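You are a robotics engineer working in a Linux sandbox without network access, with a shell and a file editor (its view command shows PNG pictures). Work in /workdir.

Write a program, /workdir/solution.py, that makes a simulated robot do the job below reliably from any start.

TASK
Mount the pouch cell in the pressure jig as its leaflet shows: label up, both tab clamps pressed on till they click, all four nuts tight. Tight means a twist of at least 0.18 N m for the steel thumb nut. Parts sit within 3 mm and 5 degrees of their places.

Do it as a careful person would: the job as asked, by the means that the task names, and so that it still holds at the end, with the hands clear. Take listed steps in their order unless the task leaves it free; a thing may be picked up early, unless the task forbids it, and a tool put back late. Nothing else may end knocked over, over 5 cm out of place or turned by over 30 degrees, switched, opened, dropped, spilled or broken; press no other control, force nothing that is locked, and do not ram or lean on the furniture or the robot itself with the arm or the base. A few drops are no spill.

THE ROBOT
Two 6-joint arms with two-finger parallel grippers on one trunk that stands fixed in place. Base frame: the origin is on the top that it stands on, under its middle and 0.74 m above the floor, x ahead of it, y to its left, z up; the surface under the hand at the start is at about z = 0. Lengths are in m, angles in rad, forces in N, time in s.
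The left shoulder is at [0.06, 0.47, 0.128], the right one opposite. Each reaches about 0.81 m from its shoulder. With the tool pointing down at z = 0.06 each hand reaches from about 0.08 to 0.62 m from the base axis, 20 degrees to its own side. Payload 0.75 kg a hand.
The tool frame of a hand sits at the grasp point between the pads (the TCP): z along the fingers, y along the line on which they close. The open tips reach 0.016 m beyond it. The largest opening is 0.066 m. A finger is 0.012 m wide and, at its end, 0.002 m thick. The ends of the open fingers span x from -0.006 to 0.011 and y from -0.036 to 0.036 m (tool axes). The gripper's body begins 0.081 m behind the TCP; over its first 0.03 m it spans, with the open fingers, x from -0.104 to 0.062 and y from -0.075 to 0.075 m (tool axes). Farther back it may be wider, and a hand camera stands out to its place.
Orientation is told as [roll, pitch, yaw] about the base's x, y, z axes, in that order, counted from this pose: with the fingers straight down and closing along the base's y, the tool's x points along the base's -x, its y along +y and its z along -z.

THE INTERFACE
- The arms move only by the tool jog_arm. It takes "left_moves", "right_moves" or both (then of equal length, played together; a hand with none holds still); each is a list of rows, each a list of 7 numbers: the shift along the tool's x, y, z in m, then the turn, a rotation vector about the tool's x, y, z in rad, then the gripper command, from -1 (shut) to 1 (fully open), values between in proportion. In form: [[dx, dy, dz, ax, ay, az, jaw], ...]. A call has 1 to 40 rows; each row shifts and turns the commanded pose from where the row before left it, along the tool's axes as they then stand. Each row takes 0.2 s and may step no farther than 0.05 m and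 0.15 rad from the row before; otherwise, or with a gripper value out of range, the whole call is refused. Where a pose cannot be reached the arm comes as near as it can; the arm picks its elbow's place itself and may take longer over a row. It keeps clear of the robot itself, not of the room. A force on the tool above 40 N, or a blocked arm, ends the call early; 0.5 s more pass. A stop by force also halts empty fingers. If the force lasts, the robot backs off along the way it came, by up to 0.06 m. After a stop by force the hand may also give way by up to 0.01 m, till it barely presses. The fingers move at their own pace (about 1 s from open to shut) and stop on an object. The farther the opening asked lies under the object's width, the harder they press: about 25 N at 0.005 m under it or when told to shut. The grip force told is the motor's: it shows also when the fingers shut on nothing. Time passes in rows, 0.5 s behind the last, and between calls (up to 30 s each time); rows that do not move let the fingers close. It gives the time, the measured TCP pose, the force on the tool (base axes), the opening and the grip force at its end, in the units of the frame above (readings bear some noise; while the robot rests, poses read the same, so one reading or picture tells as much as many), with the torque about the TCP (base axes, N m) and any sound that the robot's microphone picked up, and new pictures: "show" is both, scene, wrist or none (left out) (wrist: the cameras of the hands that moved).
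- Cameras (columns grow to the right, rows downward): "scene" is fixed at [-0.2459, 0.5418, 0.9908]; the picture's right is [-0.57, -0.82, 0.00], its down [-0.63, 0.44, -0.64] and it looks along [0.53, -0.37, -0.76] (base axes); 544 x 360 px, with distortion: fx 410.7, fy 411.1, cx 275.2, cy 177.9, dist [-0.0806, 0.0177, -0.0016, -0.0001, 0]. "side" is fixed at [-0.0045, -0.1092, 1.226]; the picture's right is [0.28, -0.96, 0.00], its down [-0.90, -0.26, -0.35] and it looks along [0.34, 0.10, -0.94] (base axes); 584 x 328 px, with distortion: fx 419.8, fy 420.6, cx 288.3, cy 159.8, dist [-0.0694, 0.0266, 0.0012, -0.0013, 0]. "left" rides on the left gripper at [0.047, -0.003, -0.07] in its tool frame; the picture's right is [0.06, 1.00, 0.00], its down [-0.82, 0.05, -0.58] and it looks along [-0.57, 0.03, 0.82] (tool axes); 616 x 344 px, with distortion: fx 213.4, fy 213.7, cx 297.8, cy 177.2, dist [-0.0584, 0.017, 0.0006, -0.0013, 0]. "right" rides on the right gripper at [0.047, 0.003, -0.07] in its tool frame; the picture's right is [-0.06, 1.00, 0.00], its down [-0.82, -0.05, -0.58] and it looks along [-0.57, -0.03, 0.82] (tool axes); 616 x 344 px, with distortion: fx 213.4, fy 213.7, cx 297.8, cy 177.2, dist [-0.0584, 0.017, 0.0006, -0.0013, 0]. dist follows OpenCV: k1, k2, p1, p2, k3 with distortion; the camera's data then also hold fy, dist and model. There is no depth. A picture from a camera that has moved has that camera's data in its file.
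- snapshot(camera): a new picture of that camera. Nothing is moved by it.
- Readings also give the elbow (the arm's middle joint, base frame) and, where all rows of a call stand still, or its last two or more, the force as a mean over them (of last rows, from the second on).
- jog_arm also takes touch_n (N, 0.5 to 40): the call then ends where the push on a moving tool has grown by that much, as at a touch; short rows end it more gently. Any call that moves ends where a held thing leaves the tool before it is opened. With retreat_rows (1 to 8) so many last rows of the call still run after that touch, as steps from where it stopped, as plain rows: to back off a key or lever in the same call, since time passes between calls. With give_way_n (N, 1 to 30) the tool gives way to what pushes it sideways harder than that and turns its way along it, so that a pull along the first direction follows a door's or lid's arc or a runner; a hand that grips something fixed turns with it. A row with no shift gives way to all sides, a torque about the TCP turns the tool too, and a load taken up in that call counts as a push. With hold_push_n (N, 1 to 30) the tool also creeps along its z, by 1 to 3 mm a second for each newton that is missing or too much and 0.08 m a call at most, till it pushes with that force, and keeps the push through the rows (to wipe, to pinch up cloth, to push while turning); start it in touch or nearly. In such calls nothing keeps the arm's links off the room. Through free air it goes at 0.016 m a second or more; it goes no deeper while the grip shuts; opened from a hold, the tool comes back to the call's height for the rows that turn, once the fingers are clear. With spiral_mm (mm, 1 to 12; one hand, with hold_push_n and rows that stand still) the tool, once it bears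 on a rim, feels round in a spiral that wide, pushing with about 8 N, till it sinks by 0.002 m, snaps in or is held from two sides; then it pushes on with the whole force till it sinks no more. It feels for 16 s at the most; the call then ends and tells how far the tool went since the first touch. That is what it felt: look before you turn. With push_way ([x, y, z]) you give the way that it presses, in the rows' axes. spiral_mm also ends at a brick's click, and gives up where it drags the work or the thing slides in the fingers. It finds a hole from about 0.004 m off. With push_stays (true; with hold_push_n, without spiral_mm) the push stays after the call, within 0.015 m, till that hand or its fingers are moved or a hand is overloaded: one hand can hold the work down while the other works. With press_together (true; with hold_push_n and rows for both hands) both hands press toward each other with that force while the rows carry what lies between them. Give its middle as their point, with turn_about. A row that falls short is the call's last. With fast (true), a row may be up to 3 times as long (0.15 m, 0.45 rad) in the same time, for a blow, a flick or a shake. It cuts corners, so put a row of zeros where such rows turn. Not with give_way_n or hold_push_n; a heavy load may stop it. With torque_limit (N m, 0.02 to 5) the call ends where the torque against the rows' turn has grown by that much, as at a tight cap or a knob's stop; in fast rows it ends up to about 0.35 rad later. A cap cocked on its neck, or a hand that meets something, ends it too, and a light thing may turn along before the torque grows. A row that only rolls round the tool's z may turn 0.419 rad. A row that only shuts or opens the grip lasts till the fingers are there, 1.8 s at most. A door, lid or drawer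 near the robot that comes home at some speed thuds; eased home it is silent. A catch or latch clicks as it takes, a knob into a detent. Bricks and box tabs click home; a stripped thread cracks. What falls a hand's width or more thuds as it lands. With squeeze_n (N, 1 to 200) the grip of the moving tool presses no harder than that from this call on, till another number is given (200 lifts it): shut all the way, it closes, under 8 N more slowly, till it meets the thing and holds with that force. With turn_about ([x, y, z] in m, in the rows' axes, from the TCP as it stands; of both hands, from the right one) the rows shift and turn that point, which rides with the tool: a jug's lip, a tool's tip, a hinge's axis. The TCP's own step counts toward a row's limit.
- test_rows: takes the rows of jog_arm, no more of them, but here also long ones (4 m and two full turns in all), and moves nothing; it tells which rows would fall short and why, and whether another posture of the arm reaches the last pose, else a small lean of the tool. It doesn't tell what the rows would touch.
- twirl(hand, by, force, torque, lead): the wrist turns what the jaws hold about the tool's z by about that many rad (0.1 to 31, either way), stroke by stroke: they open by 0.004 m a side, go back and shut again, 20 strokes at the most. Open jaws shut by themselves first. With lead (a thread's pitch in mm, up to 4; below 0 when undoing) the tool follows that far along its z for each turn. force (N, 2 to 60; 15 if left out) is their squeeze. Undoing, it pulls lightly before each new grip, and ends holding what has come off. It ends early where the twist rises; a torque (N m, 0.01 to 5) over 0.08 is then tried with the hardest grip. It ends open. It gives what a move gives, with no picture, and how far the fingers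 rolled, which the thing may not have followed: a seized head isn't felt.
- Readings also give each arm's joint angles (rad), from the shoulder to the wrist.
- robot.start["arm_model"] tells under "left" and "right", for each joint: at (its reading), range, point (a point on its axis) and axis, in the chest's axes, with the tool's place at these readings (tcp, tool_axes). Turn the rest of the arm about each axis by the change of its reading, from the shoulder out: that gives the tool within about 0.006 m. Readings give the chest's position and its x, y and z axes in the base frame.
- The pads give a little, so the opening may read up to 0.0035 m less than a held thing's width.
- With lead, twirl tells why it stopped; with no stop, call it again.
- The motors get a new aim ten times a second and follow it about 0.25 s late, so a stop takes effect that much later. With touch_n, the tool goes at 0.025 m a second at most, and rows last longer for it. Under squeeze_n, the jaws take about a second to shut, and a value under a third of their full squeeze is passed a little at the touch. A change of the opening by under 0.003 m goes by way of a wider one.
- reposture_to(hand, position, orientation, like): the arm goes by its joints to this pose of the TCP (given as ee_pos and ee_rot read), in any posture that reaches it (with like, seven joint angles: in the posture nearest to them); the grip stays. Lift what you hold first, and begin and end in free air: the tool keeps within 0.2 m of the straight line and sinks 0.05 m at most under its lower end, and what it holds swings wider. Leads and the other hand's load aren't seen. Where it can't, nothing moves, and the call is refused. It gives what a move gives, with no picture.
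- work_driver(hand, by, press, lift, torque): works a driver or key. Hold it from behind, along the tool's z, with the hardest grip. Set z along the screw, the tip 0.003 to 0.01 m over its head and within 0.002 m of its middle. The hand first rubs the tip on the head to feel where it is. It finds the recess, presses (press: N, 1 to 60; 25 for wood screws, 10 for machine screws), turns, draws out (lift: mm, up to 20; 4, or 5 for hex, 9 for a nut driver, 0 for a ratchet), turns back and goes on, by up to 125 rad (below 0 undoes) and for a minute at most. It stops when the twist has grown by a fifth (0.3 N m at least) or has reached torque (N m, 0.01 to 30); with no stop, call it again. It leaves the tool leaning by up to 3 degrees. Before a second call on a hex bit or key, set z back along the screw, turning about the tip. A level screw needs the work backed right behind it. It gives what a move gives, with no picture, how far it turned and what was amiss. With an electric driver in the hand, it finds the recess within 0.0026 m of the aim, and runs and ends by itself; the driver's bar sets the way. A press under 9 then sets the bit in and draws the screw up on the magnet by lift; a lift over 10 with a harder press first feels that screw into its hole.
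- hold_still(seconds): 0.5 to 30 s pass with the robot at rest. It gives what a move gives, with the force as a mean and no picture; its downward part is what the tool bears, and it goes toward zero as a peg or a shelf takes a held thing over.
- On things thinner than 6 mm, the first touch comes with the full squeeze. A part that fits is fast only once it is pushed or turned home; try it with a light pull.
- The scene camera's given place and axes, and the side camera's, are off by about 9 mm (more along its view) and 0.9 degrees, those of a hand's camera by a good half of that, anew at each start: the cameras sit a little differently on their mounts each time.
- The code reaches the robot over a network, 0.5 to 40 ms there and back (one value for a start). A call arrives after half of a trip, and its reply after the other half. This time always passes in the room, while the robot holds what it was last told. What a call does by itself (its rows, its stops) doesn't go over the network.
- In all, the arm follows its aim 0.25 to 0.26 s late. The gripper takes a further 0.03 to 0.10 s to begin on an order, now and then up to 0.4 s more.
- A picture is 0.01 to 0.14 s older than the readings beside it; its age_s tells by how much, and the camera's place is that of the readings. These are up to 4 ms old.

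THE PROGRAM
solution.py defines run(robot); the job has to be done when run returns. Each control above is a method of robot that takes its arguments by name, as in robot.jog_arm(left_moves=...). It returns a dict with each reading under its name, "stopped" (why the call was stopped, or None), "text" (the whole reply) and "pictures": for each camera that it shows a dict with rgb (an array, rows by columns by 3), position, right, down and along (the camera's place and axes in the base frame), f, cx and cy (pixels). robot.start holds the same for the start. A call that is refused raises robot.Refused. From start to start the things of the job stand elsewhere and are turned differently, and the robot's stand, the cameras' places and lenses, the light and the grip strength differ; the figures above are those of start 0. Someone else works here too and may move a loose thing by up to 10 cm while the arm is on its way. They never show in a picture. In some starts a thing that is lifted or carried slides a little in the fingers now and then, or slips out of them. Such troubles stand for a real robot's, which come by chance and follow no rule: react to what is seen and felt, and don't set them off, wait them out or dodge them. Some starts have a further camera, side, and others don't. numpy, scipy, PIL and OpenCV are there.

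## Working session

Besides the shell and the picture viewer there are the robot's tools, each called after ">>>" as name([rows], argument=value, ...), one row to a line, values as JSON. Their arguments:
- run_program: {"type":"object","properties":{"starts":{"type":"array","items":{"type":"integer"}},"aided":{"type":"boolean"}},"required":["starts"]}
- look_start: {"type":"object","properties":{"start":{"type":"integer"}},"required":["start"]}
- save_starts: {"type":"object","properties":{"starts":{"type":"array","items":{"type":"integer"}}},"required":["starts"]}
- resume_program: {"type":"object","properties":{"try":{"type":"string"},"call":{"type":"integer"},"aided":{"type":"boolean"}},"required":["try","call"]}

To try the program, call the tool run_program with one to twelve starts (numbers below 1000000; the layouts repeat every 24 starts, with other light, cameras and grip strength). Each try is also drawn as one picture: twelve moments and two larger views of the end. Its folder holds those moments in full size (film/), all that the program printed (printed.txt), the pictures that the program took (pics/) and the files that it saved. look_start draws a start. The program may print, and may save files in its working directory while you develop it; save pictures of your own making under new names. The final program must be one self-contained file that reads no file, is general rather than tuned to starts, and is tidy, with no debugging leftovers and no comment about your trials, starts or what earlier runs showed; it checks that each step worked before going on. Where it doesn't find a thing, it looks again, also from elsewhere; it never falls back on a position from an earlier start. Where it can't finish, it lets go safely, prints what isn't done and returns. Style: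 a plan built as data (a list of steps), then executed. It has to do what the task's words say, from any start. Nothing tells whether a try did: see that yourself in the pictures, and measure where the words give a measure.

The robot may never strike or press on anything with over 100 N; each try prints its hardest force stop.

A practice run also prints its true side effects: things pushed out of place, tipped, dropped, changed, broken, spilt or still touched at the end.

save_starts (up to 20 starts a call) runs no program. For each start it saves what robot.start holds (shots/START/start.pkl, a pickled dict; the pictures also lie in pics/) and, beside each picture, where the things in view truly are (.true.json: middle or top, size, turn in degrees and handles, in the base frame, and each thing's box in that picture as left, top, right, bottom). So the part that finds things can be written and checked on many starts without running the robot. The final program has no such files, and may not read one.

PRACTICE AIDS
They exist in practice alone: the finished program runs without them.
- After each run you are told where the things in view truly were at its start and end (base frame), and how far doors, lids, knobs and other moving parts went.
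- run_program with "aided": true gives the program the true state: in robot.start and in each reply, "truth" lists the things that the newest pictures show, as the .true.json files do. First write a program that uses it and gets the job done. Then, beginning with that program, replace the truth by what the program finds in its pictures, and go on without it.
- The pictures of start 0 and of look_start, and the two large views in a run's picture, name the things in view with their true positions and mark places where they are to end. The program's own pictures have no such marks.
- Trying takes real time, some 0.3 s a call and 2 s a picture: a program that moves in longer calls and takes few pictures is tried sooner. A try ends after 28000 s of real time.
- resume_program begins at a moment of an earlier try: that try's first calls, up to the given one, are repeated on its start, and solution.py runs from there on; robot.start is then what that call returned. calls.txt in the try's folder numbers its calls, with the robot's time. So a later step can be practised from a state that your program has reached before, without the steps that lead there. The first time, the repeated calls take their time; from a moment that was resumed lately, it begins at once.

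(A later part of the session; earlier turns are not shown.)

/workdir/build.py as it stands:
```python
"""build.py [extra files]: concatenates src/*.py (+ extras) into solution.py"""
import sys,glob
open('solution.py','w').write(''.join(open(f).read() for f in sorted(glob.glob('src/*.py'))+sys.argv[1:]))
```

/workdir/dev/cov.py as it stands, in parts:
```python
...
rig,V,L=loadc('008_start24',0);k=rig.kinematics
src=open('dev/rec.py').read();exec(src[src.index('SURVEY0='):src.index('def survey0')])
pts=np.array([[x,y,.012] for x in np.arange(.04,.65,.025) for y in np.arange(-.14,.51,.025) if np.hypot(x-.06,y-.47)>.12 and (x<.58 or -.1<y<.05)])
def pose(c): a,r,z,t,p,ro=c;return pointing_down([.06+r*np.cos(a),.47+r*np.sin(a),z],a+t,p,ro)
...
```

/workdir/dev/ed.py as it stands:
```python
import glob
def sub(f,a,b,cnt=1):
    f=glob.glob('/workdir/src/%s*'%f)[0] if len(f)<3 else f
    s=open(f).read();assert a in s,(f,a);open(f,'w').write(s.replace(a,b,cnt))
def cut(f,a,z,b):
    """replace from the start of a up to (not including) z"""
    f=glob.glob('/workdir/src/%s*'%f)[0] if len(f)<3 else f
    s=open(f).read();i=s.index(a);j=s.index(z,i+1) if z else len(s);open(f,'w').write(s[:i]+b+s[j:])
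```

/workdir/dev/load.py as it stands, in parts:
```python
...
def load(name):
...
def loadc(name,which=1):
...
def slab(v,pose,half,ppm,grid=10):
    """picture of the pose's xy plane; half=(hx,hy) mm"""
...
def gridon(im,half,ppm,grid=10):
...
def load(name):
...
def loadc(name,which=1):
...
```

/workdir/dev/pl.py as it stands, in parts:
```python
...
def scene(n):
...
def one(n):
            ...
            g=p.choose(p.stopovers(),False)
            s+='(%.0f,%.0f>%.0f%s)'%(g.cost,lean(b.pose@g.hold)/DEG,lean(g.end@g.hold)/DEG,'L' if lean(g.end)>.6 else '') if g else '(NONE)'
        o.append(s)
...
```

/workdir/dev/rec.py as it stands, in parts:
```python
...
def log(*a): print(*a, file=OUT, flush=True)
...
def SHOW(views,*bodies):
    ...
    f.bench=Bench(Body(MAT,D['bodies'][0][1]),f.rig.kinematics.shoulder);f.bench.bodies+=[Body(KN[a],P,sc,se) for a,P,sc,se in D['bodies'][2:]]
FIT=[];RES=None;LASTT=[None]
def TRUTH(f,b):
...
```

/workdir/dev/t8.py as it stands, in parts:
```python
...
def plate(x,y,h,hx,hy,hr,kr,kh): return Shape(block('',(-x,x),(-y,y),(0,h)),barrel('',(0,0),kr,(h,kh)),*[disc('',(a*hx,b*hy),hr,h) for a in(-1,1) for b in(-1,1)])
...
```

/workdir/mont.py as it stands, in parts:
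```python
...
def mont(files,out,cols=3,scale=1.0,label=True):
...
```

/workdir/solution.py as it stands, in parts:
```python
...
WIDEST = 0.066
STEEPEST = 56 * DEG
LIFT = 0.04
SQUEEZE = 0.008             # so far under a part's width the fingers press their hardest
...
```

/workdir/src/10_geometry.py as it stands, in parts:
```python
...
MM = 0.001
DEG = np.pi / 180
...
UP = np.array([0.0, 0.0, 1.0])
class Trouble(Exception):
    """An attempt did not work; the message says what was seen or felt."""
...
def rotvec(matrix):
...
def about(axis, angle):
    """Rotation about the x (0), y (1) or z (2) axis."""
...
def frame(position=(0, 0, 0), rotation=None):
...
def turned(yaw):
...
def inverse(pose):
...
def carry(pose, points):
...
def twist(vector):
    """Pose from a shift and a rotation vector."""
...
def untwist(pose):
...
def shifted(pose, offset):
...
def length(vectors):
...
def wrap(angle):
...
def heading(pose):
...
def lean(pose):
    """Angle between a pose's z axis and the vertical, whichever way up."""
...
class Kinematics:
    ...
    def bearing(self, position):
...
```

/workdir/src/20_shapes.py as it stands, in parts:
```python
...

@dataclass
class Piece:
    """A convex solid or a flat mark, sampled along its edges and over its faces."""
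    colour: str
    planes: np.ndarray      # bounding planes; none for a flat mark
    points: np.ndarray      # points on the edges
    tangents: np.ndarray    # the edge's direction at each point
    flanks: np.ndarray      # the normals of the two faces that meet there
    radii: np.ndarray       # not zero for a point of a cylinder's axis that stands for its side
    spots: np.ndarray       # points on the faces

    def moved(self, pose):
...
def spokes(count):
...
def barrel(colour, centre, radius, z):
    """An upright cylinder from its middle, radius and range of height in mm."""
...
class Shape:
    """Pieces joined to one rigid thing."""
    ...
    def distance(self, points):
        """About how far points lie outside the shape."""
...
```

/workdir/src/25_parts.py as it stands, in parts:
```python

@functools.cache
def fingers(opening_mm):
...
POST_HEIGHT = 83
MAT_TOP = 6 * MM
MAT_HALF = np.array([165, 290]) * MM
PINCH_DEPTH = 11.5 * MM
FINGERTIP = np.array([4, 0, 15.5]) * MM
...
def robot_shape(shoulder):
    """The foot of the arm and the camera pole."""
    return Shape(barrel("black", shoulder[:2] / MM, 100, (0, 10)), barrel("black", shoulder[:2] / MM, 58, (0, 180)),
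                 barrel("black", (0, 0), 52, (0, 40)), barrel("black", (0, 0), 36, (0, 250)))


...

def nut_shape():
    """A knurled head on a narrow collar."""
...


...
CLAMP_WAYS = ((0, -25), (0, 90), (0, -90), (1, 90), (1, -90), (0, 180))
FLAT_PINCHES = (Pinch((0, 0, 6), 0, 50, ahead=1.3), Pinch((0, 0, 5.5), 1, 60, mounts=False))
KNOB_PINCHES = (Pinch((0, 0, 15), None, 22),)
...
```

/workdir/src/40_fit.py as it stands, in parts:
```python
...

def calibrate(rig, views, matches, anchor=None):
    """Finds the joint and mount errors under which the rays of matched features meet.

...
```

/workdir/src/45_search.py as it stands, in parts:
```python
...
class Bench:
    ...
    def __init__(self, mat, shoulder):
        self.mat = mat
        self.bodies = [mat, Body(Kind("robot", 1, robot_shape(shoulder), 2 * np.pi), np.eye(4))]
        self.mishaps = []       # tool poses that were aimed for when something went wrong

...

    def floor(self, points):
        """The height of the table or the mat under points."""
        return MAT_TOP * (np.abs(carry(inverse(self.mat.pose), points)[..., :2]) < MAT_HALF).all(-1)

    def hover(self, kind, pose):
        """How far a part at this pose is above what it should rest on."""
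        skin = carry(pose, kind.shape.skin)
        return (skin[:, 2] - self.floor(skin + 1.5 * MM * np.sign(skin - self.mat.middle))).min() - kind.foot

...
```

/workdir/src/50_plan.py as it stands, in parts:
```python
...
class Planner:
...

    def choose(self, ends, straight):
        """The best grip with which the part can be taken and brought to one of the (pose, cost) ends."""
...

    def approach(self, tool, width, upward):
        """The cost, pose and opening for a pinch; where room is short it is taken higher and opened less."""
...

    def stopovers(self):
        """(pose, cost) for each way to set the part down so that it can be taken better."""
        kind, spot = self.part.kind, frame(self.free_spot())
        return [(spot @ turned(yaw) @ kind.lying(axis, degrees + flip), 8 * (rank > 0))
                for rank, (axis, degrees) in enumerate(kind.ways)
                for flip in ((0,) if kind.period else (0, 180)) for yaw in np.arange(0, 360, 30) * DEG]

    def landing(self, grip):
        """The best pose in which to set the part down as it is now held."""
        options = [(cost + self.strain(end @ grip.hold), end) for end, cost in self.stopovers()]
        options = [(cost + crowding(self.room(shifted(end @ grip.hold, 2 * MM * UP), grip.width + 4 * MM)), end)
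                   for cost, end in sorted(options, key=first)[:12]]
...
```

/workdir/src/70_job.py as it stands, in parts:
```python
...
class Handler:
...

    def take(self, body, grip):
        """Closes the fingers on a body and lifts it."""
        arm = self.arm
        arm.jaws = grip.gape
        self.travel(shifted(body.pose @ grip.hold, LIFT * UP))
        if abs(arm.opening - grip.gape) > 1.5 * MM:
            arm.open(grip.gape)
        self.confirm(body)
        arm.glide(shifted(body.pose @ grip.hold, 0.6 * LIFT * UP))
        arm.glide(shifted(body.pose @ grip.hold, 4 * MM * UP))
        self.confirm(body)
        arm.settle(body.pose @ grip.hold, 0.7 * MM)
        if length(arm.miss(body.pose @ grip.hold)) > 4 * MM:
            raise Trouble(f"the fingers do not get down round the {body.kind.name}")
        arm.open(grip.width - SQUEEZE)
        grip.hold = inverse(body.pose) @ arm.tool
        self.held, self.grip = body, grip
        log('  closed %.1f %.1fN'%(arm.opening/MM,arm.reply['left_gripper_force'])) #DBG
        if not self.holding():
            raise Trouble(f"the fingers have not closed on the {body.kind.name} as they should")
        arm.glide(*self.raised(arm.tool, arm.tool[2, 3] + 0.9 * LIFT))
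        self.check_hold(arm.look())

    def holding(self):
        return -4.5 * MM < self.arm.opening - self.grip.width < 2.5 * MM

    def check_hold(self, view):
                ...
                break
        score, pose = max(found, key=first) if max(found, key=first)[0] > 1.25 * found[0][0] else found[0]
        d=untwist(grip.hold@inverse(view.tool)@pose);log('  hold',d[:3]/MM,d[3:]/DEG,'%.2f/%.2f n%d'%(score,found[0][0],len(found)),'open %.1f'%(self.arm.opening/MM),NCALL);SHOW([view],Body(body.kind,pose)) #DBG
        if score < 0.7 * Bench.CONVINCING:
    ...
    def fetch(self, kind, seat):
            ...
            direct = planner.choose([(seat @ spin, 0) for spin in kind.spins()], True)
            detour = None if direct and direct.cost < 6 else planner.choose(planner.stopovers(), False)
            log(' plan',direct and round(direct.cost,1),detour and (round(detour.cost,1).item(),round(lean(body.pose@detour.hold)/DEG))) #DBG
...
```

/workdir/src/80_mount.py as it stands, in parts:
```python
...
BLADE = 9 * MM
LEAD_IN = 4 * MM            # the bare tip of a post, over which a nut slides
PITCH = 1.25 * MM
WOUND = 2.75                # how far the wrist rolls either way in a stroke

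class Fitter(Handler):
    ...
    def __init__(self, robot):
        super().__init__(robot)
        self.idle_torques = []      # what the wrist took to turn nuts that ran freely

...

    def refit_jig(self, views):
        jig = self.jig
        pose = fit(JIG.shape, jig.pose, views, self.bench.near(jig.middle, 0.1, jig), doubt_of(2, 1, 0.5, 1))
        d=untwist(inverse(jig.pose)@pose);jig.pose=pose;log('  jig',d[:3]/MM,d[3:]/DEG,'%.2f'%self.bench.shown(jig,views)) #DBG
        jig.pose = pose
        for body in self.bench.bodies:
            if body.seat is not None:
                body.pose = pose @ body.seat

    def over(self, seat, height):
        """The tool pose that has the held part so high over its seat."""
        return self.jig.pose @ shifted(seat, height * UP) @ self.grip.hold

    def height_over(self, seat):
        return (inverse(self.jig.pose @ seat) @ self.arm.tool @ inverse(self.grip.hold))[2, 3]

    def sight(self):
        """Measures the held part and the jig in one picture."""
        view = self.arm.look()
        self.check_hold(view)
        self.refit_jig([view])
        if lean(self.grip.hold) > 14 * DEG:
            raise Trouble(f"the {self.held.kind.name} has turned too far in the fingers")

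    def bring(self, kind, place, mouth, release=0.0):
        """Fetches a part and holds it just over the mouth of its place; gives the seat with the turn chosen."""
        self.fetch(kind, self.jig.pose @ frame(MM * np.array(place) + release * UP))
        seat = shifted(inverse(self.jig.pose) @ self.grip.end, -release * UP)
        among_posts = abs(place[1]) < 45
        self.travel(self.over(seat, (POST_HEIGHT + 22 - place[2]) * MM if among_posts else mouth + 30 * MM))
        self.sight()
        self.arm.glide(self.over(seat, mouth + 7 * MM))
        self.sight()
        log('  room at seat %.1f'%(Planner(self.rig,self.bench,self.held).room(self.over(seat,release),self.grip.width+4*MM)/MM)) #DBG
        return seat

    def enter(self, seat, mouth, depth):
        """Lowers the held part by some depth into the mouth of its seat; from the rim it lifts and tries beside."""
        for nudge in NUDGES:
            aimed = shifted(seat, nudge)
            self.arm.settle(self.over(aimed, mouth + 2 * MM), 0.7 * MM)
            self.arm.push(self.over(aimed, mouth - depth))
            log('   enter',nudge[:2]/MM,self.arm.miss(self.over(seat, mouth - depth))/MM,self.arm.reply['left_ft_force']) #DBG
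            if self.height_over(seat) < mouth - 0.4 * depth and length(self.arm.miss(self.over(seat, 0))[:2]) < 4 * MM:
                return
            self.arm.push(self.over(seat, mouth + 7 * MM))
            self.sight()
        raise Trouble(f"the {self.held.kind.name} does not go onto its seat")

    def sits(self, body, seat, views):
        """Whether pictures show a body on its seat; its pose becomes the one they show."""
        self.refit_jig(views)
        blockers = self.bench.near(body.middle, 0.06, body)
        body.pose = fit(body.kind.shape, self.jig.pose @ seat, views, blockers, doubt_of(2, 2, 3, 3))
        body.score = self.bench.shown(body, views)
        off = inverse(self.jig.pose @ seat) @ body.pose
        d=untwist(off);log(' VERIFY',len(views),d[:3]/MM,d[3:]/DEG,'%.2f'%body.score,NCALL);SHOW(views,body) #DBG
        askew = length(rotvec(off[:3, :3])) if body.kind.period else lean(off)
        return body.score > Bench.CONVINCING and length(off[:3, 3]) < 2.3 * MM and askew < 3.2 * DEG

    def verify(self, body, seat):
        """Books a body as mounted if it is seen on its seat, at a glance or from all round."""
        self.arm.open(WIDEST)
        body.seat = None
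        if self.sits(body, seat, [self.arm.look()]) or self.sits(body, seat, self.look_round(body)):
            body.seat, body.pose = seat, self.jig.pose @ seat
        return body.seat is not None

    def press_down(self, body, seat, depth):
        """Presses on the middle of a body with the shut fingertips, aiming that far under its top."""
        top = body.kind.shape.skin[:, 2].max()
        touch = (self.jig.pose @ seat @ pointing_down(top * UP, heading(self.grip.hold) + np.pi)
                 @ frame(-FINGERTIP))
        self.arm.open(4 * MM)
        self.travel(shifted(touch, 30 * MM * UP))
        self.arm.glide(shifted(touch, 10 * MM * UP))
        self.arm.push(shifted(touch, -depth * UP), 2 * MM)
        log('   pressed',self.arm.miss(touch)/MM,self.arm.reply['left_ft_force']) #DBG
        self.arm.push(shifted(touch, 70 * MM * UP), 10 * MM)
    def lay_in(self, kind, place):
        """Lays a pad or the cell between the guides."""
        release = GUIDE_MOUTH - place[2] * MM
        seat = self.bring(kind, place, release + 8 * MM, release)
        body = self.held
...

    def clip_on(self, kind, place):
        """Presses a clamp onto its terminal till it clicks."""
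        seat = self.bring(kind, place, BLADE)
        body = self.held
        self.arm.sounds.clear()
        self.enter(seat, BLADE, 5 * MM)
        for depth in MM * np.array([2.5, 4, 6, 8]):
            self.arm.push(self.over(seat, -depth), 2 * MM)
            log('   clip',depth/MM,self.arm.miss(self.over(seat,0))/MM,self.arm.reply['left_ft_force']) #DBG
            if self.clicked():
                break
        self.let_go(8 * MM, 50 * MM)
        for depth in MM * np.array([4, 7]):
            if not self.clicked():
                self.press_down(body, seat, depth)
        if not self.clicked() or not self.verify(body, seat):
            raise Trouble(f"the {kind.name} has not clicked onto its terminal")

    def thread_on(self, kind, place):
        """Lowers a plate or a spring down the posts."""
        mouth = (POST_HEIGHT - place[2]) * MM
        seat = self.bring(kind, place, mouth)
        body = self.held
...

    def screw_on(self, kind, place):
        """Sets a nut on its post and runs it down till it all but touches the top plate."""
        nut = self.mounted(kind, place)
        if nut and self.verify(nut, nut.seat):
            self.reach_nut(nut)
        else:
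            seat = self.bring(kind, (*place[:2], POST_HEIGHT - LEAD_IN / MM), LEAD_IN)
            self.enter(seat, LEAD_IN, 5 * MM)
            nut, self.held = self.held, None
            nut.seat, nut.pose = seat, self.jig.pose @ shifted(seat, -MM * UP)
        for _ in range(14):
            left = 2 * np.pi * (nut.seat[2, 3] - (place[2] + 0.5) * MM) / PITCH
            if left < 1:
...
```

```bash
cd /workdir && cat dev/det.py | head -40; cat > dev/t3.py <<'EOF'
from pl import *
import load
for n in G:
    rig,B=scene(n)
    for b in B.bodies[2:]:
        d=rig.kinematics.distance(b.middle)
        if d<.19:
            o=[]
            for R in (.116,.110,.105,.10,.09,.0):
                load.FOOT_ROOM=R;p=Planner(rig,B,b);g=p.choose(p.stopovers(),False)
                o.append('%.0f/%.0f/w%.0f'%(g.cost,lean(b.pose@g.hold)/DEG,g.gape/MM) if g else '-')
            print(n[9:],b.kind.name,b.middle/MM,'d %.0f yaw-bearing %.0f'%(d/MM,wrap(heading(b.pose)-rig.kinematics.bearing(b.middle))/DEG%180),*o)
EOF
python dev/t3.py
```

```text
from load import *
G=pickle.load(open('v/G.pkl','rb'))
NAMES={'jig base':(JIG,(0,-22.5,33.5)),'silicone pad':(PAD,(0,0,4)),'pouch cell':(CELL,(0,-18,5)),'pressure plate':(PRESSURE_PLATE,(0,0,13.5)),'black top plate':(TOP_PLATE,(0,0,15)),'blue spring':(SPRING,(0,0,15)),'steel thumb nut':(NUT,(0,0,7)),'red tab clamp':(RED_CLAMP,(0,0,4.5)),'black tab clamp':(BLACK_CLAMP,(0,0,4.5))}
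def truths(n):
    import json
    s=int(n.split('start')[1])%24;T=[]
    for f in glob.glob(f'/workdir/shots/{s}/pics/*.true.json'):
        j=json.load(open(f));j=j if isinstance(j,list) else [v for v in j.values() if isinstance(v,list) and v and isinstance(v[0],dict)][0]
        for t in j:
            if t['name'] in NAMES and not any(u['name']==t['name'] and u['centre']==t['centre'] for u in T):T.append(t)
    return T
def one(n):
    rig,V,L=loadc(n,0);J=[v for v in V if v.tag=='survey'];t0=time.time()
    B=Bench(level_on_mat(rig,J),rig.kinematics.shoulder);g=rig.stand@G[n][0]
    E=Evidence(J,*WORK_AREA);t1=time.time();out=[];sc=[];T=truths(n)
    for k in KINDS:
        B.search(k,E,J);got=B.loose(k);rej=[b.score for b in B.last if b not in got and all(o.distance(b.middle[None])[0]>.002 for o in B.bodies[1:])]
        sc.append('%s%d:%02d/%02d'%(k.name[:3],len(got),100*min([b.score for b in got]+[.99]),100*max(rej+[0])))
    for t in T:
        k,o=NAMES[t['name']];c=carry(g,np.array(t['centre']));D=[(length(carry(b.pose,np.array(o)*MM)-c),b) for b in B.loose(k)]
        d,b=min(D,key=lambda x:x[0]) if D else (9,None)
        if b: tilt=np.arccos(b.pose[2,2] if k.period else abs(b.pose[2,2]))/DEG;tt=t['tilt'] if k.period else min(t['tilt'],180-t['tilt']);dy=wrap((np.arctan2(b.pose[1,0],b.pose[0,0])-np.arctan2(g[1,0],g[0,0])-t['yaw']*DEG)*2*np.pi/k.period)*k.period/2/np.pi/DEG if k.period and tt<60 else 0
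        if d>.004 or abs(tilt-tt)>9 or abs(dy)>8: out.append('%s(%d,%d)T%d d%.0f'%(k.name[:3],t['centre'][0]*1e3,t['centre'][1]*1e3,t['tilt'],d*1000)+(' t%.0f y%.0f s%.2f'%(tilt,dy,b.score) if d<.02 else ''))
    pickle.dump((rig.stand,[(b.kind.name,b.pose) for b in B.bodies]),open(f'v/det2_{n}.pkl','wb'))
    z=carry(g,np.array([[.05,0,0],[.05,.45,0],[.6,-.1,0],[.6,.45,0]]))[:,2]*1e3
    print(n[9:],'%.0f+%.0fs z%.1f..%.1f'%(t1-t0,time.time()-t1,z.min(),z.max()),' '.join(sc[3:]),'|','; '.join(out),flush=True)
if __name__=='__main__':
    import multiprocessing as mp
    N=[n for n in G if n>'007' and (len(sys.argv)<2 or n[9:] in sys.argv[1:])]
    with mp.Pool(2) as p: p.map(one,N,1)
13 red tab clamp [188.1 482.4  14.1] d 129 yaw-bearing 49 3/35/w28 2/30/w34 1/25/w34 1/20/w34 1/20/w34 1/20/w34
14 silicone pad [ 53.2 297.2   3.9] d 173 yaw-bearing 139 1/10/w65 0/5/w65 0/5/w65 0/5/w65 0/5/w65 0/5/w65
2 spring [133.9 307.5  15.2] d 178 yaw-bearing 177 0/0/w31 0/0/w31 0/0/w31 0/0/w31 0/0/w31 0/0/w31
20 silicone pad [204.5 439.5   9.5] d 148 yaw-bearing 145 3/20/w66 2/15/w66 2/10/w66 2/10/w66 2/10/w66 2/10/w66
22 pouch cell [198.8 450.4   9.5] d 140 yaw-bearing 65 - - - - - -
22 silicone pad [185.3 343.5   7.6] d 178 yaw-bearing 171 1/5/w66 1/5/w66 1/5/w66 1/5/w66 1/5/w66 1/5/w66
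3 silicone pad [240.3 450.4  10.2] d 181 yaw-bearing 132 0/0/w65 0/0/w65 0/0/w65 0/0/w65 0/0/w65 0/0/w65
4 spring [104.6 313.8  15.3] d 162 yaw-bearing 172 0/5/w31 0/5/w31 0/5/w31 0/5/w31 0/5/w31 0/5/w31
5 silicone pad [137.2 350.9   4. ] d 142 yaw-bearing 53 3/25/w60 1/25/w65 1/20/w65 1/15/w65 1/15/w65 1/15/w65
6 silicone pad [187.3 366.2   8.3] d 164 yaw-bearing 31 2/3/w66 1/3/w66 1/3/w66 1/3/w66 1/3/w66 1/3/w66
24 silicone pad [158.3 365.    3.7] d 144 yaw-bearing 44 3/35/w60 2/25/w60 1/25/w65 1/20/w65 1/15/w65 1/15/w65
32 silicone pad [ 93.5 338.7   3.6] d 135 yaw-bearing 101 - - - - 12/45/w66 12/45/w66
33 silicone pad [193.8 433.9   7.8] d 139 yaw-bearing 25 - - 11/49/w60 11/49/w65 11/49/w65 11/49/w65
34 silicone pad [129.6 324.3   3.6] d 162 yaw-bearing 48 1/15/w65 1/10/w65 0/10/w65 0/5/w65 0/5/w65 0/5/w65
35 silicone pad [189.7 424.7   7.6] d 137 yaw-bearing 38 - 5/48/w65 5/48/w65 5/48/w65 3/23/w65 3/23/w65
36 pouch cell [114.1 353.3   4.6] d 129 yaw-bearing 80 2/25/w65 2/25/w65 2/25/w65 2/25/w65 2/25/w65 2/25/w65
36 silicone pad [210.7 422.1   9.7] d 158 yaw-bearing 21 1/5/w66 1/5/w66 1/5/w66 1/5/w66 1/5/w66 1/5/w66
39 spring [199.2 360.6  15.4] d 177 yaw-bearing 79 0/0/w31 0/0/w31 0/0/w31 0/0/w31 0/0/w31 0/0/w31
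41 silicone pad [193.6 369.1   7.6] d 167 yaw-bearing 17 1/2/w66 1/2/w66 1/2/w66 1/2/w66 1/2/w66 1/2/w66
41 silicone pad [231.1 462.3  10. ] d 171 yaw-bearing 117 0/0/w65 0/0/w65 0/0/w65 0/0/w65 0/0/w65 0/0/w65
42 silicone pad [193.2 414.9   7.5] d 144 yaw-bearing 112 1/13/w65 1/13/w65 1/13/w65 1/13/w65 1/13/w65 1/13/w65
42 thumb nut [199.5 349.6   8.9] d 184 yaw-bearing 46 1/5/w43 1/5/w43 1/5/w43 1/5/w43 1/5/w43 1/5/w43
43 red tab clamp [163.8 383.5  14.1] d 135 yaw-bearing 115 1/20/w34 1/20/w34 1/20/w34 1/20/w34 1/20/w34 1/20/w34
47 silicone pad [214.2 435.8   9.6] d 158 yaw-bearing 32 7/37/w65 7/23/w56 3/23/w60 2/23/w65 1/23/w65 1/23/w65
```

```bash
cd /workdir && cat > dev/t3.py <<'EOF'
from pl import *
ims=[]
for s,c in (('22',(.199,.45)),('32',(.093,.339)),('33',(.194,.434)),('35',(.19,.425)),('47',(.214,.436)),('21',(.552,-.066))):
    n=[n for n in G if n[9:]==s][0];rig,V,L=loadc(n,0);r2,B=scene(n);rig.stand=r2.stand;V=[v for v in V if v.tag=='survey'];[v.place() for v in V]
    V=best_views(V,np.array([[c[0]+x,c[1]+y,0] for x in(-.05,0,.05) for y in (-.05,0,.05)]),1)
    ims.append(gridon(slab(V[0],frame((*c,.008)),(110,110),2.2)[0],(110,110),2.2,50))
mont(ims,'v/a.png',3)
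EOF
python dev/t3.py
```

```text
(no output)
```

View /workdir/v/a.png

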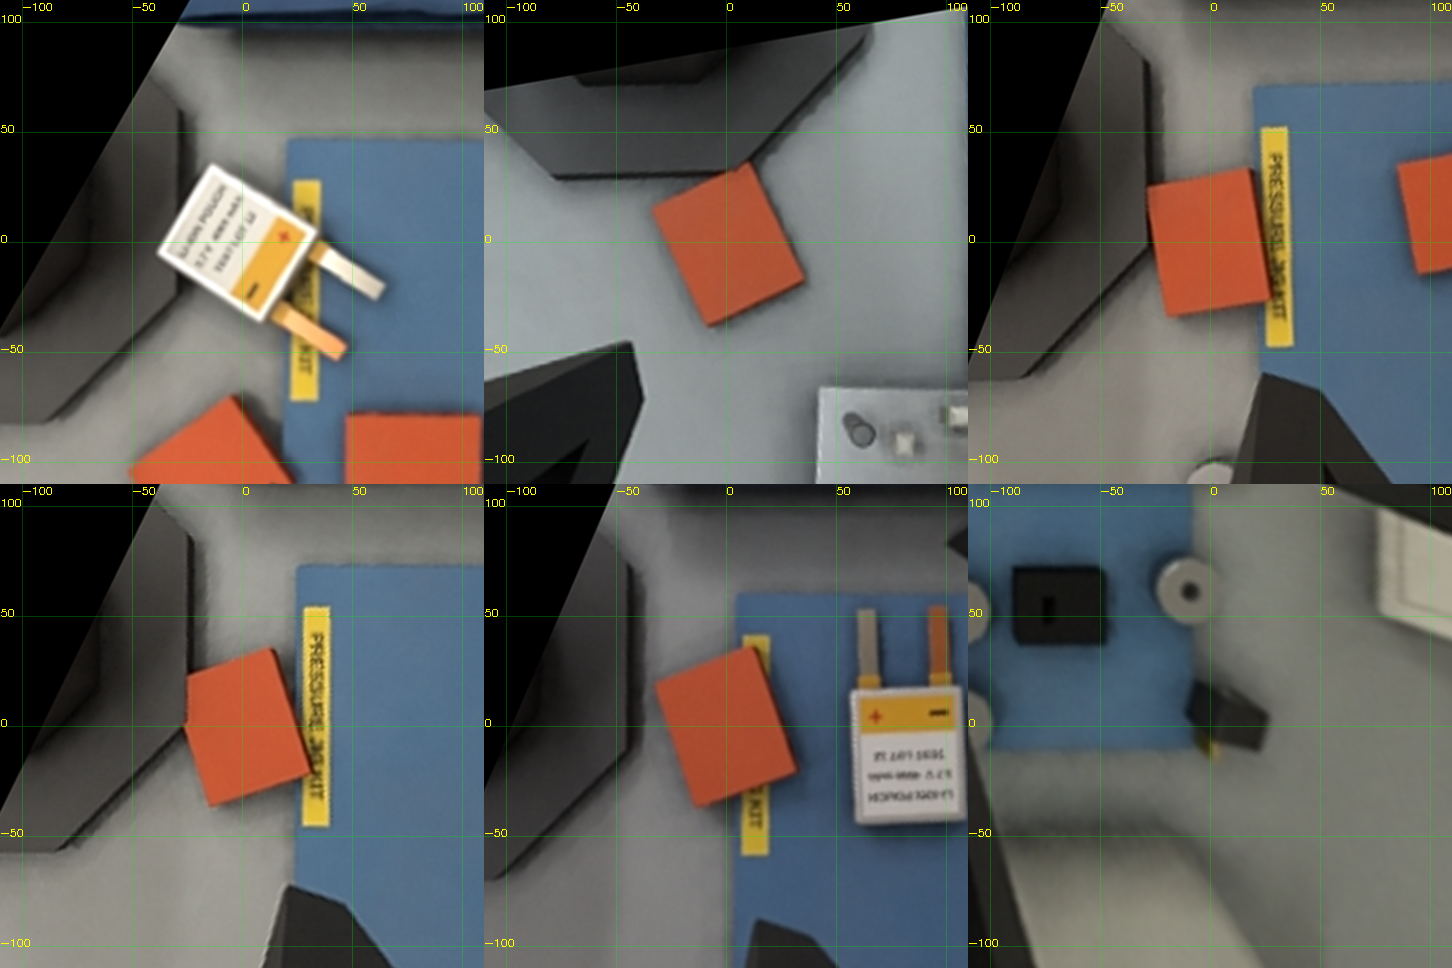

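```bash
cd /workdir && cat > dev/e1.py <<'EOF'
from ed import *
sub('25','''FLAT_PINCHES = (Pinch((0, 0, 6), 0, 50, ahead=1.3), Pinch((0, 0, 5.5), 1, 60, mounts=False))''',
'''FLAT_PINCHES = (Pinch((0, 0, 6), 0, 50, ahead=1.3), *[Pinch((0, y, 5.5), 0, 50, mounts=False) for y in (-17, 17)],
                *[Pinch((x, 0, 5.5), 1, 60, mounts=False) for x in (-13, 0, 13)])''')
sub('25','100, (0, 10))','100, (0, 5))')
sub('25','''PINCH_DEPTH =''','''FOOT_HALF = 106 * MM        # of the eight-sided plate on which the arm stands; it is about as high as the mat
PINCH_DEPTH =''')
sub('45','''        self.mat = mat
''','''        self.mat, self.shoulder = mat, shoulder
''')
cut('45','    def floor','    def hover','''    def floor(self, points):
        """The height of the table, the mat or the arm's foot under points."""
        return MAT_TOP * ((np.abs(carry(inverse(self.mat.pose), points)[..., :2]) < MAT_HALF).all(-1)
                          | (((points - self.shoulder) @ spokes(8).T).max(-1) < FOOT_HALF))

''')
sub('45','''        return (skin[:, 2] - self.floor(skin + 1.5 * MM * np.sign(skin - self.mat.middle))).min() - kind.foot''',
'''        floor = np.min([self.floor(skin + 2 * MM * aside) for aside in spokes(4)], axis=0)
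        return (skin[:, 2] - floor).min() - kind.foot''')
cut('50','@dataclass\nclass Grip','@functools','''@dataclass
class Grip:
    taking: np.ndarray      # the tool's pose in the part's frame before the fingers close
    hold: np.ndarray        # the same once they have closed and drawn the part square
    width: float
    gape: float             # the opening with which the fingers come down
    end: np.ndarray         # the part's pose where it is let go
    cost: float             # how awkward it is to take the part so


''')
cut('50','    def choose','    def approach','''    def choose(self, ends, straight, skew=0.0):
        """The best grip with which the part can be taken and brought to one of the (pose, cost) ends.

        With a skew the fingers come down turned by that angle, and turn the part as they close.
        """
        poses, widths, mounting = holds(self.part.kind)
        squared = frame(self.part.middle) @ turned(skew) @ shifted(self.part.pose, -self.part.middle)
        tools = squared @ poses
        usable = (tools[:, 2, 2] < -np.cos(STEEPEST)) & (np.abs(tools[:, 2, 1]) < 0.5) & (mounting | (not straight))
        lopsided = (length(poses[:, :3] @ (0, 0, PINCH_DEPTH, 1) - self.part.kind.shape.middle) / 0.015) ** 2
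        best, least = None, 40.0
        for strain, i in sorted((self.strain(tools[i]) + lopsided[i], i) for i in np.flatnonzero(usable)):
            options = [(cost + self.strain(end @ poses[i]), end) for end, cost in ends
                       if strain + cost < least and (end @ poses[i])[2, 2] < -np.cos(STEEPEST)]
            options = sorted(options, key=first)[:6]
            if not options or strain + options[0][0] >= least:
                continue
            taking, tool, gape = self.approach(tools[i], widths[i] + 0.02 * abs(skew),
                                               -tools[i][:3, 2] if straight else UP)
            hold = inverse(squared) @ tool
            for cost, end in options:
                cost += strain + taking
                if cost < least and (cost := cost + crowding(self.room(end @ hold, widths[i] + 4 * MM))) < least:
                    best, least = Grip(inverse(self.part.pose) @ tool, hold, widths[i], gape, end,
                                       strain + taking + 10 * abs(skew)), cost
        return best

    def detour(self):
        """The best grip with which to take the part and set it down handily."""
        ends, grips = self.stopovers(), []
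        for skew in (0.0, -0.25, 0.25, -0.45, 0.45):
            if all(grip.cost > 10 * abs(skew) + 4 for grip in grips) and (grip := self.choose(ends, False, skew)):
                grips.append(grip)
        return min(grips, key=lambda grip: grip.cost, default=None)

''')
cut('50','    def stopovers','    def landing','''    def stopovers(self):
        """(pose, cost) for each way to let the part go just over a free place so that it can be taken better."""
        kind, spot = self.part.kind, frame(self.free_spot() + MM * UP)
        return [(spot @ turned(yaw) @ kind.lying(axis, degrees + flip), 8 * (rank > 0))
                for rank, (axis, degrees) in enumerate(kind.ways) if degrees < 180
                for flip in ((0, 180) if kind.flips else (0,)) for yaw in np.arange(0, 360, 30) * DEG]

''')
sub('50','self.room(shifted(end @ grip.hold, 2 * MM * UP), grip','self.room(shifted(end @ grip.hold, MM * UP), grip')
sub('70','planner.choose(planner.stopovers(), False)','planner.detour()')
cut('70','    def take(self','    def holding','''    def take(self, body, grip):
        """Closes the fingers on a body and lifts it."""
        arm = self.arm
        arm.jaws = grip.gape
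        self.travel(shifted(body.pose @ grip.taking, LIFT * UP))
        if abs(arm.opening - grip.gape) > 1.5 * MM:
            arm.open(grip.gape)
        self.confirm(body)
        arm.glide(shifted(body.pose @ grip.taking, 0.6 * LIFT * UP))
        arm.glide(shifted(body.pose @ grip.taking, 4 * MM * UP))
        self.confirm(body)
        around = body.pose @ grip.taking
        arm.settle(around, 0.7 * MM)
        if length(arm.miss(around)) > 4 * MM:
            raise Trouble(f"the fingers do not get down round the {body.kind.name}")
        arm.open(grip.width - SQUEEZE)
        grip.hold = grip.hold @ twist(untwist(inverse(around) @ arm.tool) * [1, 0, 1, 0, 1, 0])
        self.held, self.grip = body, grip
        log('  closed %.1f %.1fN'%(arm.opening/MM,arm.reply['left_gripper_force'])) #DBG
        if not self.holding():
            raise Trouble(f"the fingers have not closed on the {body.kind.name} as they should")
        arm.glide(*self.raised(arm.tool, arm.tool[2, 3] + 0.9 * LIFT))
        self.check_hold(arm.look())

''')
sub('dev/pl.py',"g=p.choose(p.stopovers(),False)","g=p.detour()")
sub('dev/pl.py',"'L' if lean(g.end)>.6 else '')","('L' if lean(g.end)>.6 else '')+('S' if not np.allclose(g.hold,g.taking) else ''))")
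EOF
python dev/e1.py && time python dev/det.py 2>&1 | sort -n && time python dev/pl.py 2>&1 | sort -n
```

```text
1 4+31s z-0.1..0.4 pou1:58/03 sil2:51/00 red1:41/02 spr4:50/04 bla1:39/09 thu4:49/18 | 
2 5+34s z-0.7..0.4 pou1:58/00 sil2:57/00 red1:29/03 spr4:53/05 bla1:35/06 thu4:48/18 | 
3 4+24s z0.2..0.7 pou1:55/03 sil2:44/00 red1:28/01 spr4:35/04 bla1:32/07 thu4:55/18 | 
4 4+23s z-0.8..1.1 pou1:55/00 sil2:59/00 red1:38/03 spr4:54/06 bla1:24/08 thu4:61/21 | bla(507,-99)T90 d6 t162 y0 s0.25
5 4+23s z-0.1..1.2 pou1:49/00 sil2:36/00 red1:31/05 spr4:44/05 bla1:24/05 thu4:45/17 | sil(135,352)T0 d4 t0 y0 s0.36; bla(192,115)T90 d1 t180 y0 s0.24
6 4+26s z0.0..1.3 pou1:47/03 sil2:44/00 red1:28/01 spr4:41/02 bla0:99/04 thu4:58/14 | bla(633,-31)T25 d9000
13 5+32s z-0.1..0.1 pou1:63/00 sil2:55/00 red1:51/00 spr4:59/05 bla1:42/13 thu4:26/26 | thu(308,-85)T37 d178
14 5+34s z0.3..0.6 pou1:28/03 sil2:65/00 red1:37/02 spr4:38/05 bla1:55/12 thu4:60/32 | 
16 5+34s z-0.2..1.1 pou1:49/00 sil2:52/00 red1:31/01 spr4:30/09 bla0:99/05 thu3:57/13 | bla(440,-83)T41 d9000; thu(548,4)T26 d275
20 6+30s z0.2..0.4 pou1:46/00 sil2:61/00 red1:40/02 spr4:55/04 bla1:49/09 thu4:60/21 | red(386,209)T25 d4 t17 y-178 s0.40
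21 5+27s z-0.2..0.1 pou1:55/00 sil2:50/00 red1:31/02 spr4:29/03 bla1:30/04 thu4:56/23 | 
22 4+28s z0.1..0.6 pou1:35/00 sil2:49/00 red1:27/01 spr4:42/04 bla1:47/06 thu3:56/17 | thu(549,-77)T25 d56
24 4+24s z-0.1..0.2 pou1:60/00 sil2:67/00 red1:33/02 spr4:57/07 bla1:52/09 thu4:65/20 | 
31 5+24s z0.0..0.7 pou1:51/00 sil2:47/00 red1:27/03 spr4:48/03 bla0:99/07 thu4:58/13 | bla(397,-90)T25 d9000
32 3+22s z-1.0..0.9 pou1:56/00 sil2:40/00 red1:36/02 spr4:51/00 bla1:29/09 thu4:63/21 | sil(98,335)T0 d5 t0 y1 s0.41
33 5+22s z-0.2..0.5 pou1:64/00 sil2:53/00 red1:30/04 spr4:47/19 bla1:47/06 thu4:63/20 | 
34 3+23s z-0.4..0.1 pou1:56/03 sil2:54/00 red1:42/02 spr4:47/06 bla1:45/08 thu4:76/28 | 
35 5+22s z-0.3..0.5 pou1:55/00 sil2:44/00 red1:48/02 spr4:50/06 bla1:31/09 thu4:62/33 | 
36 4+22s z-0.5..-0.2 pou1:46/00 sil2:61/00 red1:32/02 spr4:50/05 bla1:45/08 thu4:67/20 | pou(122,339)T0 d5 t1 y-0 s0.46
39 5+21s z-0.7..0.8 pou1:51/00 sil2:46/00 red1:26/04 spr4:47/05 bla1:28/04 thu4:55/16 | bla(294,-101)T90 d4 t160 y0 s0.29
41 3+21s z-0.2..0.4 pou1:56/00 sil2:49/00 red1:34/02 spr4:40/04 bla0:99/07 thu4:63/16 | bla(324,-93)T90 d9000
42 4+20s z-0.5..0.6 pou1:53/04 sil2:45/00 red1:45/04 spr4:60/04 bla1:34/07 thu4:72/19 | 
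43 3+23s z-0.5..0.5 pou1:52/00 sil2:52/00 red1:43/05 spr4:48/03 bla1:39/06 thu4:63/19 | 
47 4+20s z-0.6..0.6 pou1:50/00 sil2:51/00 red1:51/02 spr4:52/07 bla1:32/05 thu4:68/29 | 
1 7s to1 pr1 po0 si0 si0 re-(0,0>0) sp-(2,20>20) sp0 sp0 sp-(1,20>20) bl1 th0 th0 th0 th-(2,38>35)
2 6s to1 pr1 po1 si0 si1 re2 sp1 sp0 sp1 sp0 bl1 th-(0,10>10) th0 th-(9,48>45) th-(1,18>20)
3 4s to1 pr1 po1 si0 si0 re-(1,4>0) sp0 sp-(0,5>5) sp0 sp-(2,35>35) bl-(0,0>0) th-(0,10>10) th1 th3 th0
4 4s to1 pr1 po0 si0 si0 re1 sp0 sp-(0,10>10) sp-(0,5>5) sp0 bl-(13,41>50L) th0 th0 th1 th4
5 9s to1 pr1 po0 si0 si-(2,10>10) re5 sp0 sp1 sp-(1,15>15) sp0 bl-(4,45>45L) th1 th-(0,5>5) th0 th-(6,38>35)
6 5s to1 pr1 po0 si-(1,8>15) si0 re15(0,5>5) sp0 sp-(3,40>50) sp0 sp-(2,35>35) th0 th0 th0 th-(0,12>10)
13 9s to1 pr1 po1 si0 si0 re-(3,35>35) sp0 sp0 sp0 sp0 bl-(3,45>45) th0 th0 th-(2,25>25) th-(2,18>55)
14 4s to1 pr1 po0 si0 si3 re-(2,15>0) sp0 sp-(0,10>10) sp0 sp-(2,41>50) bl-(5,45>45L) th0 th-(1,18>15) th-(2,25>25) th3
16 3s to1 pr1 po0 si0 si1 re1 sp0 sp0 sp-(1,15>15) sp-(5,46>45) th0 th0 th1
20 6s to1 pr1 po-(0,1>0) si0 si-(3,20>20) re1 sp0 sp-(1,20>20) sp-(1,15>15) sp-(4,50>50) bl2 th0 th0 th4 th-(6,35>35)
21 4s to1 pr1 po1 si1 si0 re1 sp0 sp0 sp0 sp-(3,40>50) bl-(NONE) th-(1,10>10) th-(1,20>20) th0 th-(2,27>25)
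22 3s to1 pr1 po-(1,18>20) si5 si0 re1 sp0 sp-(0,5>5) sp0 sp-(6,42>50) bl-(0,0>0) th0 th-(1,20>20) th-(2,33>30)
24 6s to1 pr1 po1 si-(3,20>20) si0 re1 sp0 sp0 sp0 sp-(1,20>20) bl1 th0 th0 th-(2,30>30) th0
31 5s to1 pr1 po0 si3 si0 re3 sp0 sp0 sp0 sp-(0,5>5) th0 th1 th0 th5
32 7s to1 pr1 po0 si1 si-(6,5>5S) re3 sp0 sp0 sp0 sp-(4,45>45) bl1 th0 th0 th0 th-(2,35>35)
33 3s to1 pr1 po0 si-(3,8>15) si0 re1 sp0 sp-(2,40>40) sp-(3,39>50) sp-(3,39>50) bl1 th0 th-(0,5>5) th0 th-(1,20>20)
34 6s to1 pr1 po0 si-(1,15>15) si0 re1 sp0 sp1 sp-(0,15>15) sp-(4,41>50) bl2 th0 th0 th0 th1
35 5s to1 pr1 po0 si1 si-(4,20>20) re1 sp0 sp-(0,10>10) sp-(0,5>5) sp0 bl-(5,27>27) th0 th0 th-(2,30>30) th-(3,35>35)
36 4s to1 pr1 po-(1,26>25) si0 si-(1,5>5) re1 sp0 sp-(0,5>5) sp-(1,20>20) sp-(2,40>40) bl1 th0 th-(0,10>10) th0 th0
39 5s to1 pr1 po0 si0 si0 re-(0,5>5) sp0 sp0 sp0 sp-(0,10>10) bl-(8,39>55L) th-(0,10>10) th0 th-(3,31>30) th0
41 5s to1 pr1 po0 si-(1,4>10) si0 re1 sp0 sp0 sp-(1,20>20) sp-(3,47>45) th0 th1 th0 th1
42 7s to1 pr1 po1 si1 si-(1,15>15) re1 sp0 sp0 sp0 sp0 bl-(1,0>0) th1 th0 th-(0,15>15) th0
43 8s to1 pr1 po1 si0 si0 re-(1,20>20) sp0 sp1 sp0 sp0 bl-(5,35>35) th0 th0 th0 th-(1,20>20)
47 5s to1 pr1 po0 si0 si-(2,7>15) re-(0,5>5L) sp0 sp1 sp0 sp0 bl1 th1 th-(0,5>5) th0 th0
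real	6m2.069s
user	11m46.608s
sys	0m4.347s

real	1m8.550s
user	2m15.414s
sys	0m0.252s
```

```bash
cd /workdir && cat > dev/e1.py <<'EOF'
from ed import *
sub('25','''def nut_shape''','''def post_tip_shape():
    return Shape(barrel("steel", (0, 0), 3.85, (72, POST_HEIGHT - 0.4)))


def nut_shape''')
sub('80','''WOUND = 2.75 ''','''# Ways in which the jig may have been pushed; the first is not at all.
SHOVES = [frame(offset, about(2, degrees * DEG))
          for degrees in (0, -7, 7) for offset in MM * np.vstack([np.zeros(3), 8 * spokes(6)])]
WOUND = 2.75 ''')
sub('80','''        self.idle_torques = [] ''','''        self.unsure = None          # the part last brought to the jig and its seat, till it is seen to sit there
        self.idle_torques = [] ''')
cut('80','    def refit_jig','    def over','''    def refit_jig(self, views):
        """Follows the jig by its own edges and those of the parts on it; tells whether the pictures show it."""
        jig = self.jig
        riders = [body for body in self.bench.bodies if body.seat is not None]
        whole = Shape(*JIG.shape.pieces, *[piece.moved(body.seat) for body in riders for piece in body.kind.shape.pieces])
        blockers = self.bench.near(jig.middle, 0.1, jig, *riders)

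        def fitted(start, doubt):
            pose = fit(whole, start, views, blockers, doubt, (8, 4, 2))
            return agreement(whole, pose, views, blockers), pose

        sliding, rocking = doubt_of(2, 0.01, 0.01, 1.5), doubt_of(2, 2, 2, 1.5)
        score, pose = fitted(jig.pose, sliding)
        s0=score #DBG
        if score < 1.5 * Bench.CONVINCING:
            score, pose = clearly_best([(score, pose), *[fitted(jig.pose @ shove, sliding) for shove in SHOVES[1:]]])
        s1=score #DBG
        score, pose = clearly_best([(score, pose), fitted(pose, rocking)])
        d=untwist(inverse(jig.pose)@pose);log('  jig',d[:3]/MM,d[3:]/DEG,'%.2f %.2f %.2f'%(s0,s1,score)) #DBG
        if score > Bench.CONVINCING:
            jig.pose = pose
        for body in riders:
            body.pose = jig.pose @ body.seat
        return score > Bench.CONVINCING

    def recover(self):
        """Empties the hand, then makes sure of the jig, which may have been pushed."""
        super().recover()
        for nudge in (0.0, 0.2, -0.2) if self.bench else ():
            if self.bench.loose(JIG) and self.refit_jig(self.look_round(self.jig)):
                break
            views, before = self.tour(nudge), self.bench.loose(JIG)
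            self.bench.bodies = [body for body in self.bench.bodies if body.kind is not JIG]
            self.bench.search(JIG, Evidence(views, *WORK_AREA), views)
            self.bench.bodies += [] if self.bench.loose(JIG) else before

''')
cut('80','    def sight','    def enter','''    def sight(self):
        """Measures the held part and the jig in one picture, and gives that picture."""
        view = self.arm.look()
        self.check_hold(view)
        if lean(self.grip.hold) > 14 * DEG:
            raise Trouble(f"the {self.held.kind.name} has turned too far in the fingers")
        bare = in_sight(view, self.jig.skin, [(self.held.kind.shape, self.held.pose)])[1].mean()
        log('  bare %.2f'%bare) #DBG
        if bare > 0.2 and not self.refit_jig([view]):
            raise Trouble("the jig is not where it was")
        return view

    def bring(self, kind, place, mouth, release=0.0):
        """Fetches a part and holds it just over the mouth of its place; gives the seat with the turn chosen."""
        self.fetch(kind, self.jig.pose @ frame(MM * np.array(place) + release * UP))
        seat = shifted(inverse(self.jig.pose) @ self.grip.end, -release * UP)
        self.unsure = self.held, seat
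        among_posts = abs(place[1]) < 45
        above = self.over(seat, (POST_HEIGHT + 22 - place[2]) * MM if among_posts else mouth + 30 * MM)
        behind = above @ frame((-20 * MM, 0, 0))
        self.travel(behind if among_posts and self.rig.joints(behind) is not None else above)
        view = self.sight()
        if kind is NUT:
            post = self.jig.pose @ frame(seat[:3, 3] * [1, 1, 0])
            tip = fit(post_tip_shape(), post, [view], [(NUT.shape, self.held.pose)], doubt_of(1.5, 0.01, 0.01, 0.01))
            seat = shifted(seat, (inverse(post) @ tip)[:3, 3])
            log('  post',(inverse(post) @ tip)[:3, 3]/MM,'%.2f'%agreement(post_tip_shape(),tip,[view],[]),NCALL) #DBG
        self.arm.glide(shifted(self.over(seat, 0), (self.arm.tool - self.over(seat, 0))[2, 3] * UP),
                       self.over(seat, mouth + 7 * MM))
        self.check_hold(self.arm.look())
        return seat

''')
sub('80','''            self.arm.push(self.over(seat, mouth + 7 * MM))
            self.sight()''','''            self.arm.push(self.over(seat, mouth + 7 * MM))
            self.sight()''')
cut('80','    def sits','    def press_down','''    def sits(self, body, seat, views):
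        """Whether pictures show a body on its seat; where they show it near there, that becomes its pose."""
        self.refit_jig(views)
        shape, blockers = body.kind.shape, self.bench.near(self.jig.middle, 0.1, body)
        pose = fit(shape, self.jig.pose @ seat, views, blockers, doubt_of(2, 2, 3, 3))
        score = agreement(shape, pose, views, blockers)
        off = inverse(self.jig.pose @ seat) @ pose
        d=untwist(off);log(' VERIFY',len(views),d[:3]/MM,d[3:]/DEG,'%.2f'%score,NCALL);SHOW(views,Body(body.kind,pose)) #DBG
        if score < Bench.CONVINCING:
            return False
        body.pose, body.score = pose, score
        askew = length(rotvec(off[:3, :3])) if body.kind.period else lean(off)
        return (length(off[:2, 3]) < 2.3 * MM and abs(off[2, 3]) < 2.5 * MM
                and askew < max(3.2 * DEG, 2 * MM / shape.size))

    def verify(self, body, seat):
        """Books a body as mounted if it is seen on its seat, at a glance or from all round."""
        self.arm.open(WIDEST)
        body.seat = None
        if (self.sits(body, seat, [self.arm.look()])
                or self.sits(body, seat, self.look_round(Body(body.kind, self.jig.pose @ seat)))):
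            body.seat, body.pose, self.unsure = seat, self.jig.pose @ seat, None
        return body.seat is not None

    def sits_after_all(self):
        """Whether the part of an attempt that went wrong has come to sit on its place nonetheless."""
        return self.unsure is not None and self.unsure[0] in self.bench.bodies and self.verify(*self.unsure)

''')
sub('80','''        release = GUIDE_MOUTH - place[2] * MM
''','''        if self.sits_after_all():
            return
        release = GUIDE_MOUTH - place[2] * MM
''')
sub('80','''        mouth = (POST_HEIGHT - place[2]) * MM
''','''        if self.sits_after_all():
            return
        mouth = (POST_HEIGHT - place[2]) * MM
''')
cut('80','    def clip_on','    def thread_on','''    def clip_on(self, kind, place):
        """Presses a clamp onto its terminal till it clicks."""
        if self.clicked() and self.sits_after_all():
            return
        self.arm.sounds.clear()
        seat = self.bring(kind, place, BLADE)
        body = self.held
        self.enter(seat, BLADE, 5 * MM)
        for depth in MM * np.array([2.5, 4, 5.5]):
            self.arm.push(self.over(seat, -depth), 2 * MM)
            log('   clip',depth/MM,self.arm.miss(self.over(seat,0))/MM,self.arm.reply['left_ft_force']) #DBG
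            if self.clicked():
                break
        self.let_go(8 * MM, 50 * MM)
        for depth in MM * np.array([4, 7]):
            if not self.clicked():
                self.press_down(body, seat, depth)
        if not self.clicked() or not self.verify(body, seat):
            raise Trouble(f"the {kind.name} has not clicked onto its terminal")

''')
cut('80','    def screw_on','        for _ in range(14)','''    def screw_on(self, kind, place):
        """Sets a nut on its post and runs it down till it all but touches the top plate."""
        self.sits_after_all()
        nut = self.mounted(kind, place)
        if nut and self.verify(nut, nut.seat):
            self.reach_nut(nut)
        else:
            seat = self.bring(kind, (*place[:2], POST_HEIGHT - LEAD_IN / MM), LEAD_IN)
            self.enter(seat, LEAD_IN, 4.5 * MM)
            nut, self.held, self.unsure = self.held, None, None
            nut.seat, nut.pose = frame((*MM * np.array(place[:2]), seat[2, 3])), self.jig.pose @ seat
''')
sub('80','LEAD_IN = 4 * MM            #','LEAD_IN = 3.5 * MM          #')
sub('70','''        score, pose = max(found, key=first) if max(found, key=first)[0] > 1.25 * found[0][0] else found[0]
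''','''        score, pose = clearly_best(found)
''')
sub('40','''def calibrate(''','''def clearly_best(found):
    """The first of some (score, pose) pairs, unless another one is clearly better."""
    best = max(found, key=first)
    return best if best[0] > 1.25 * found[0][0] else found[0]


def calibrate(''')
sub('dev/rec.py','RES=None',"RES='025_start2/state584.pkl'")
EOF
python dev/e1.py && cat > dev/x_tight.py <<'EOF'

_plan=build_plan
def build_plan():
    P=_plan()
    return P[:-8]+[Step('nothing',lambda f:None)]*8
EOF
python build.py dev/rec.py dev/x_tight.py && python dev/lint.py
```

```text
undefined {} unused ['LOG']
```

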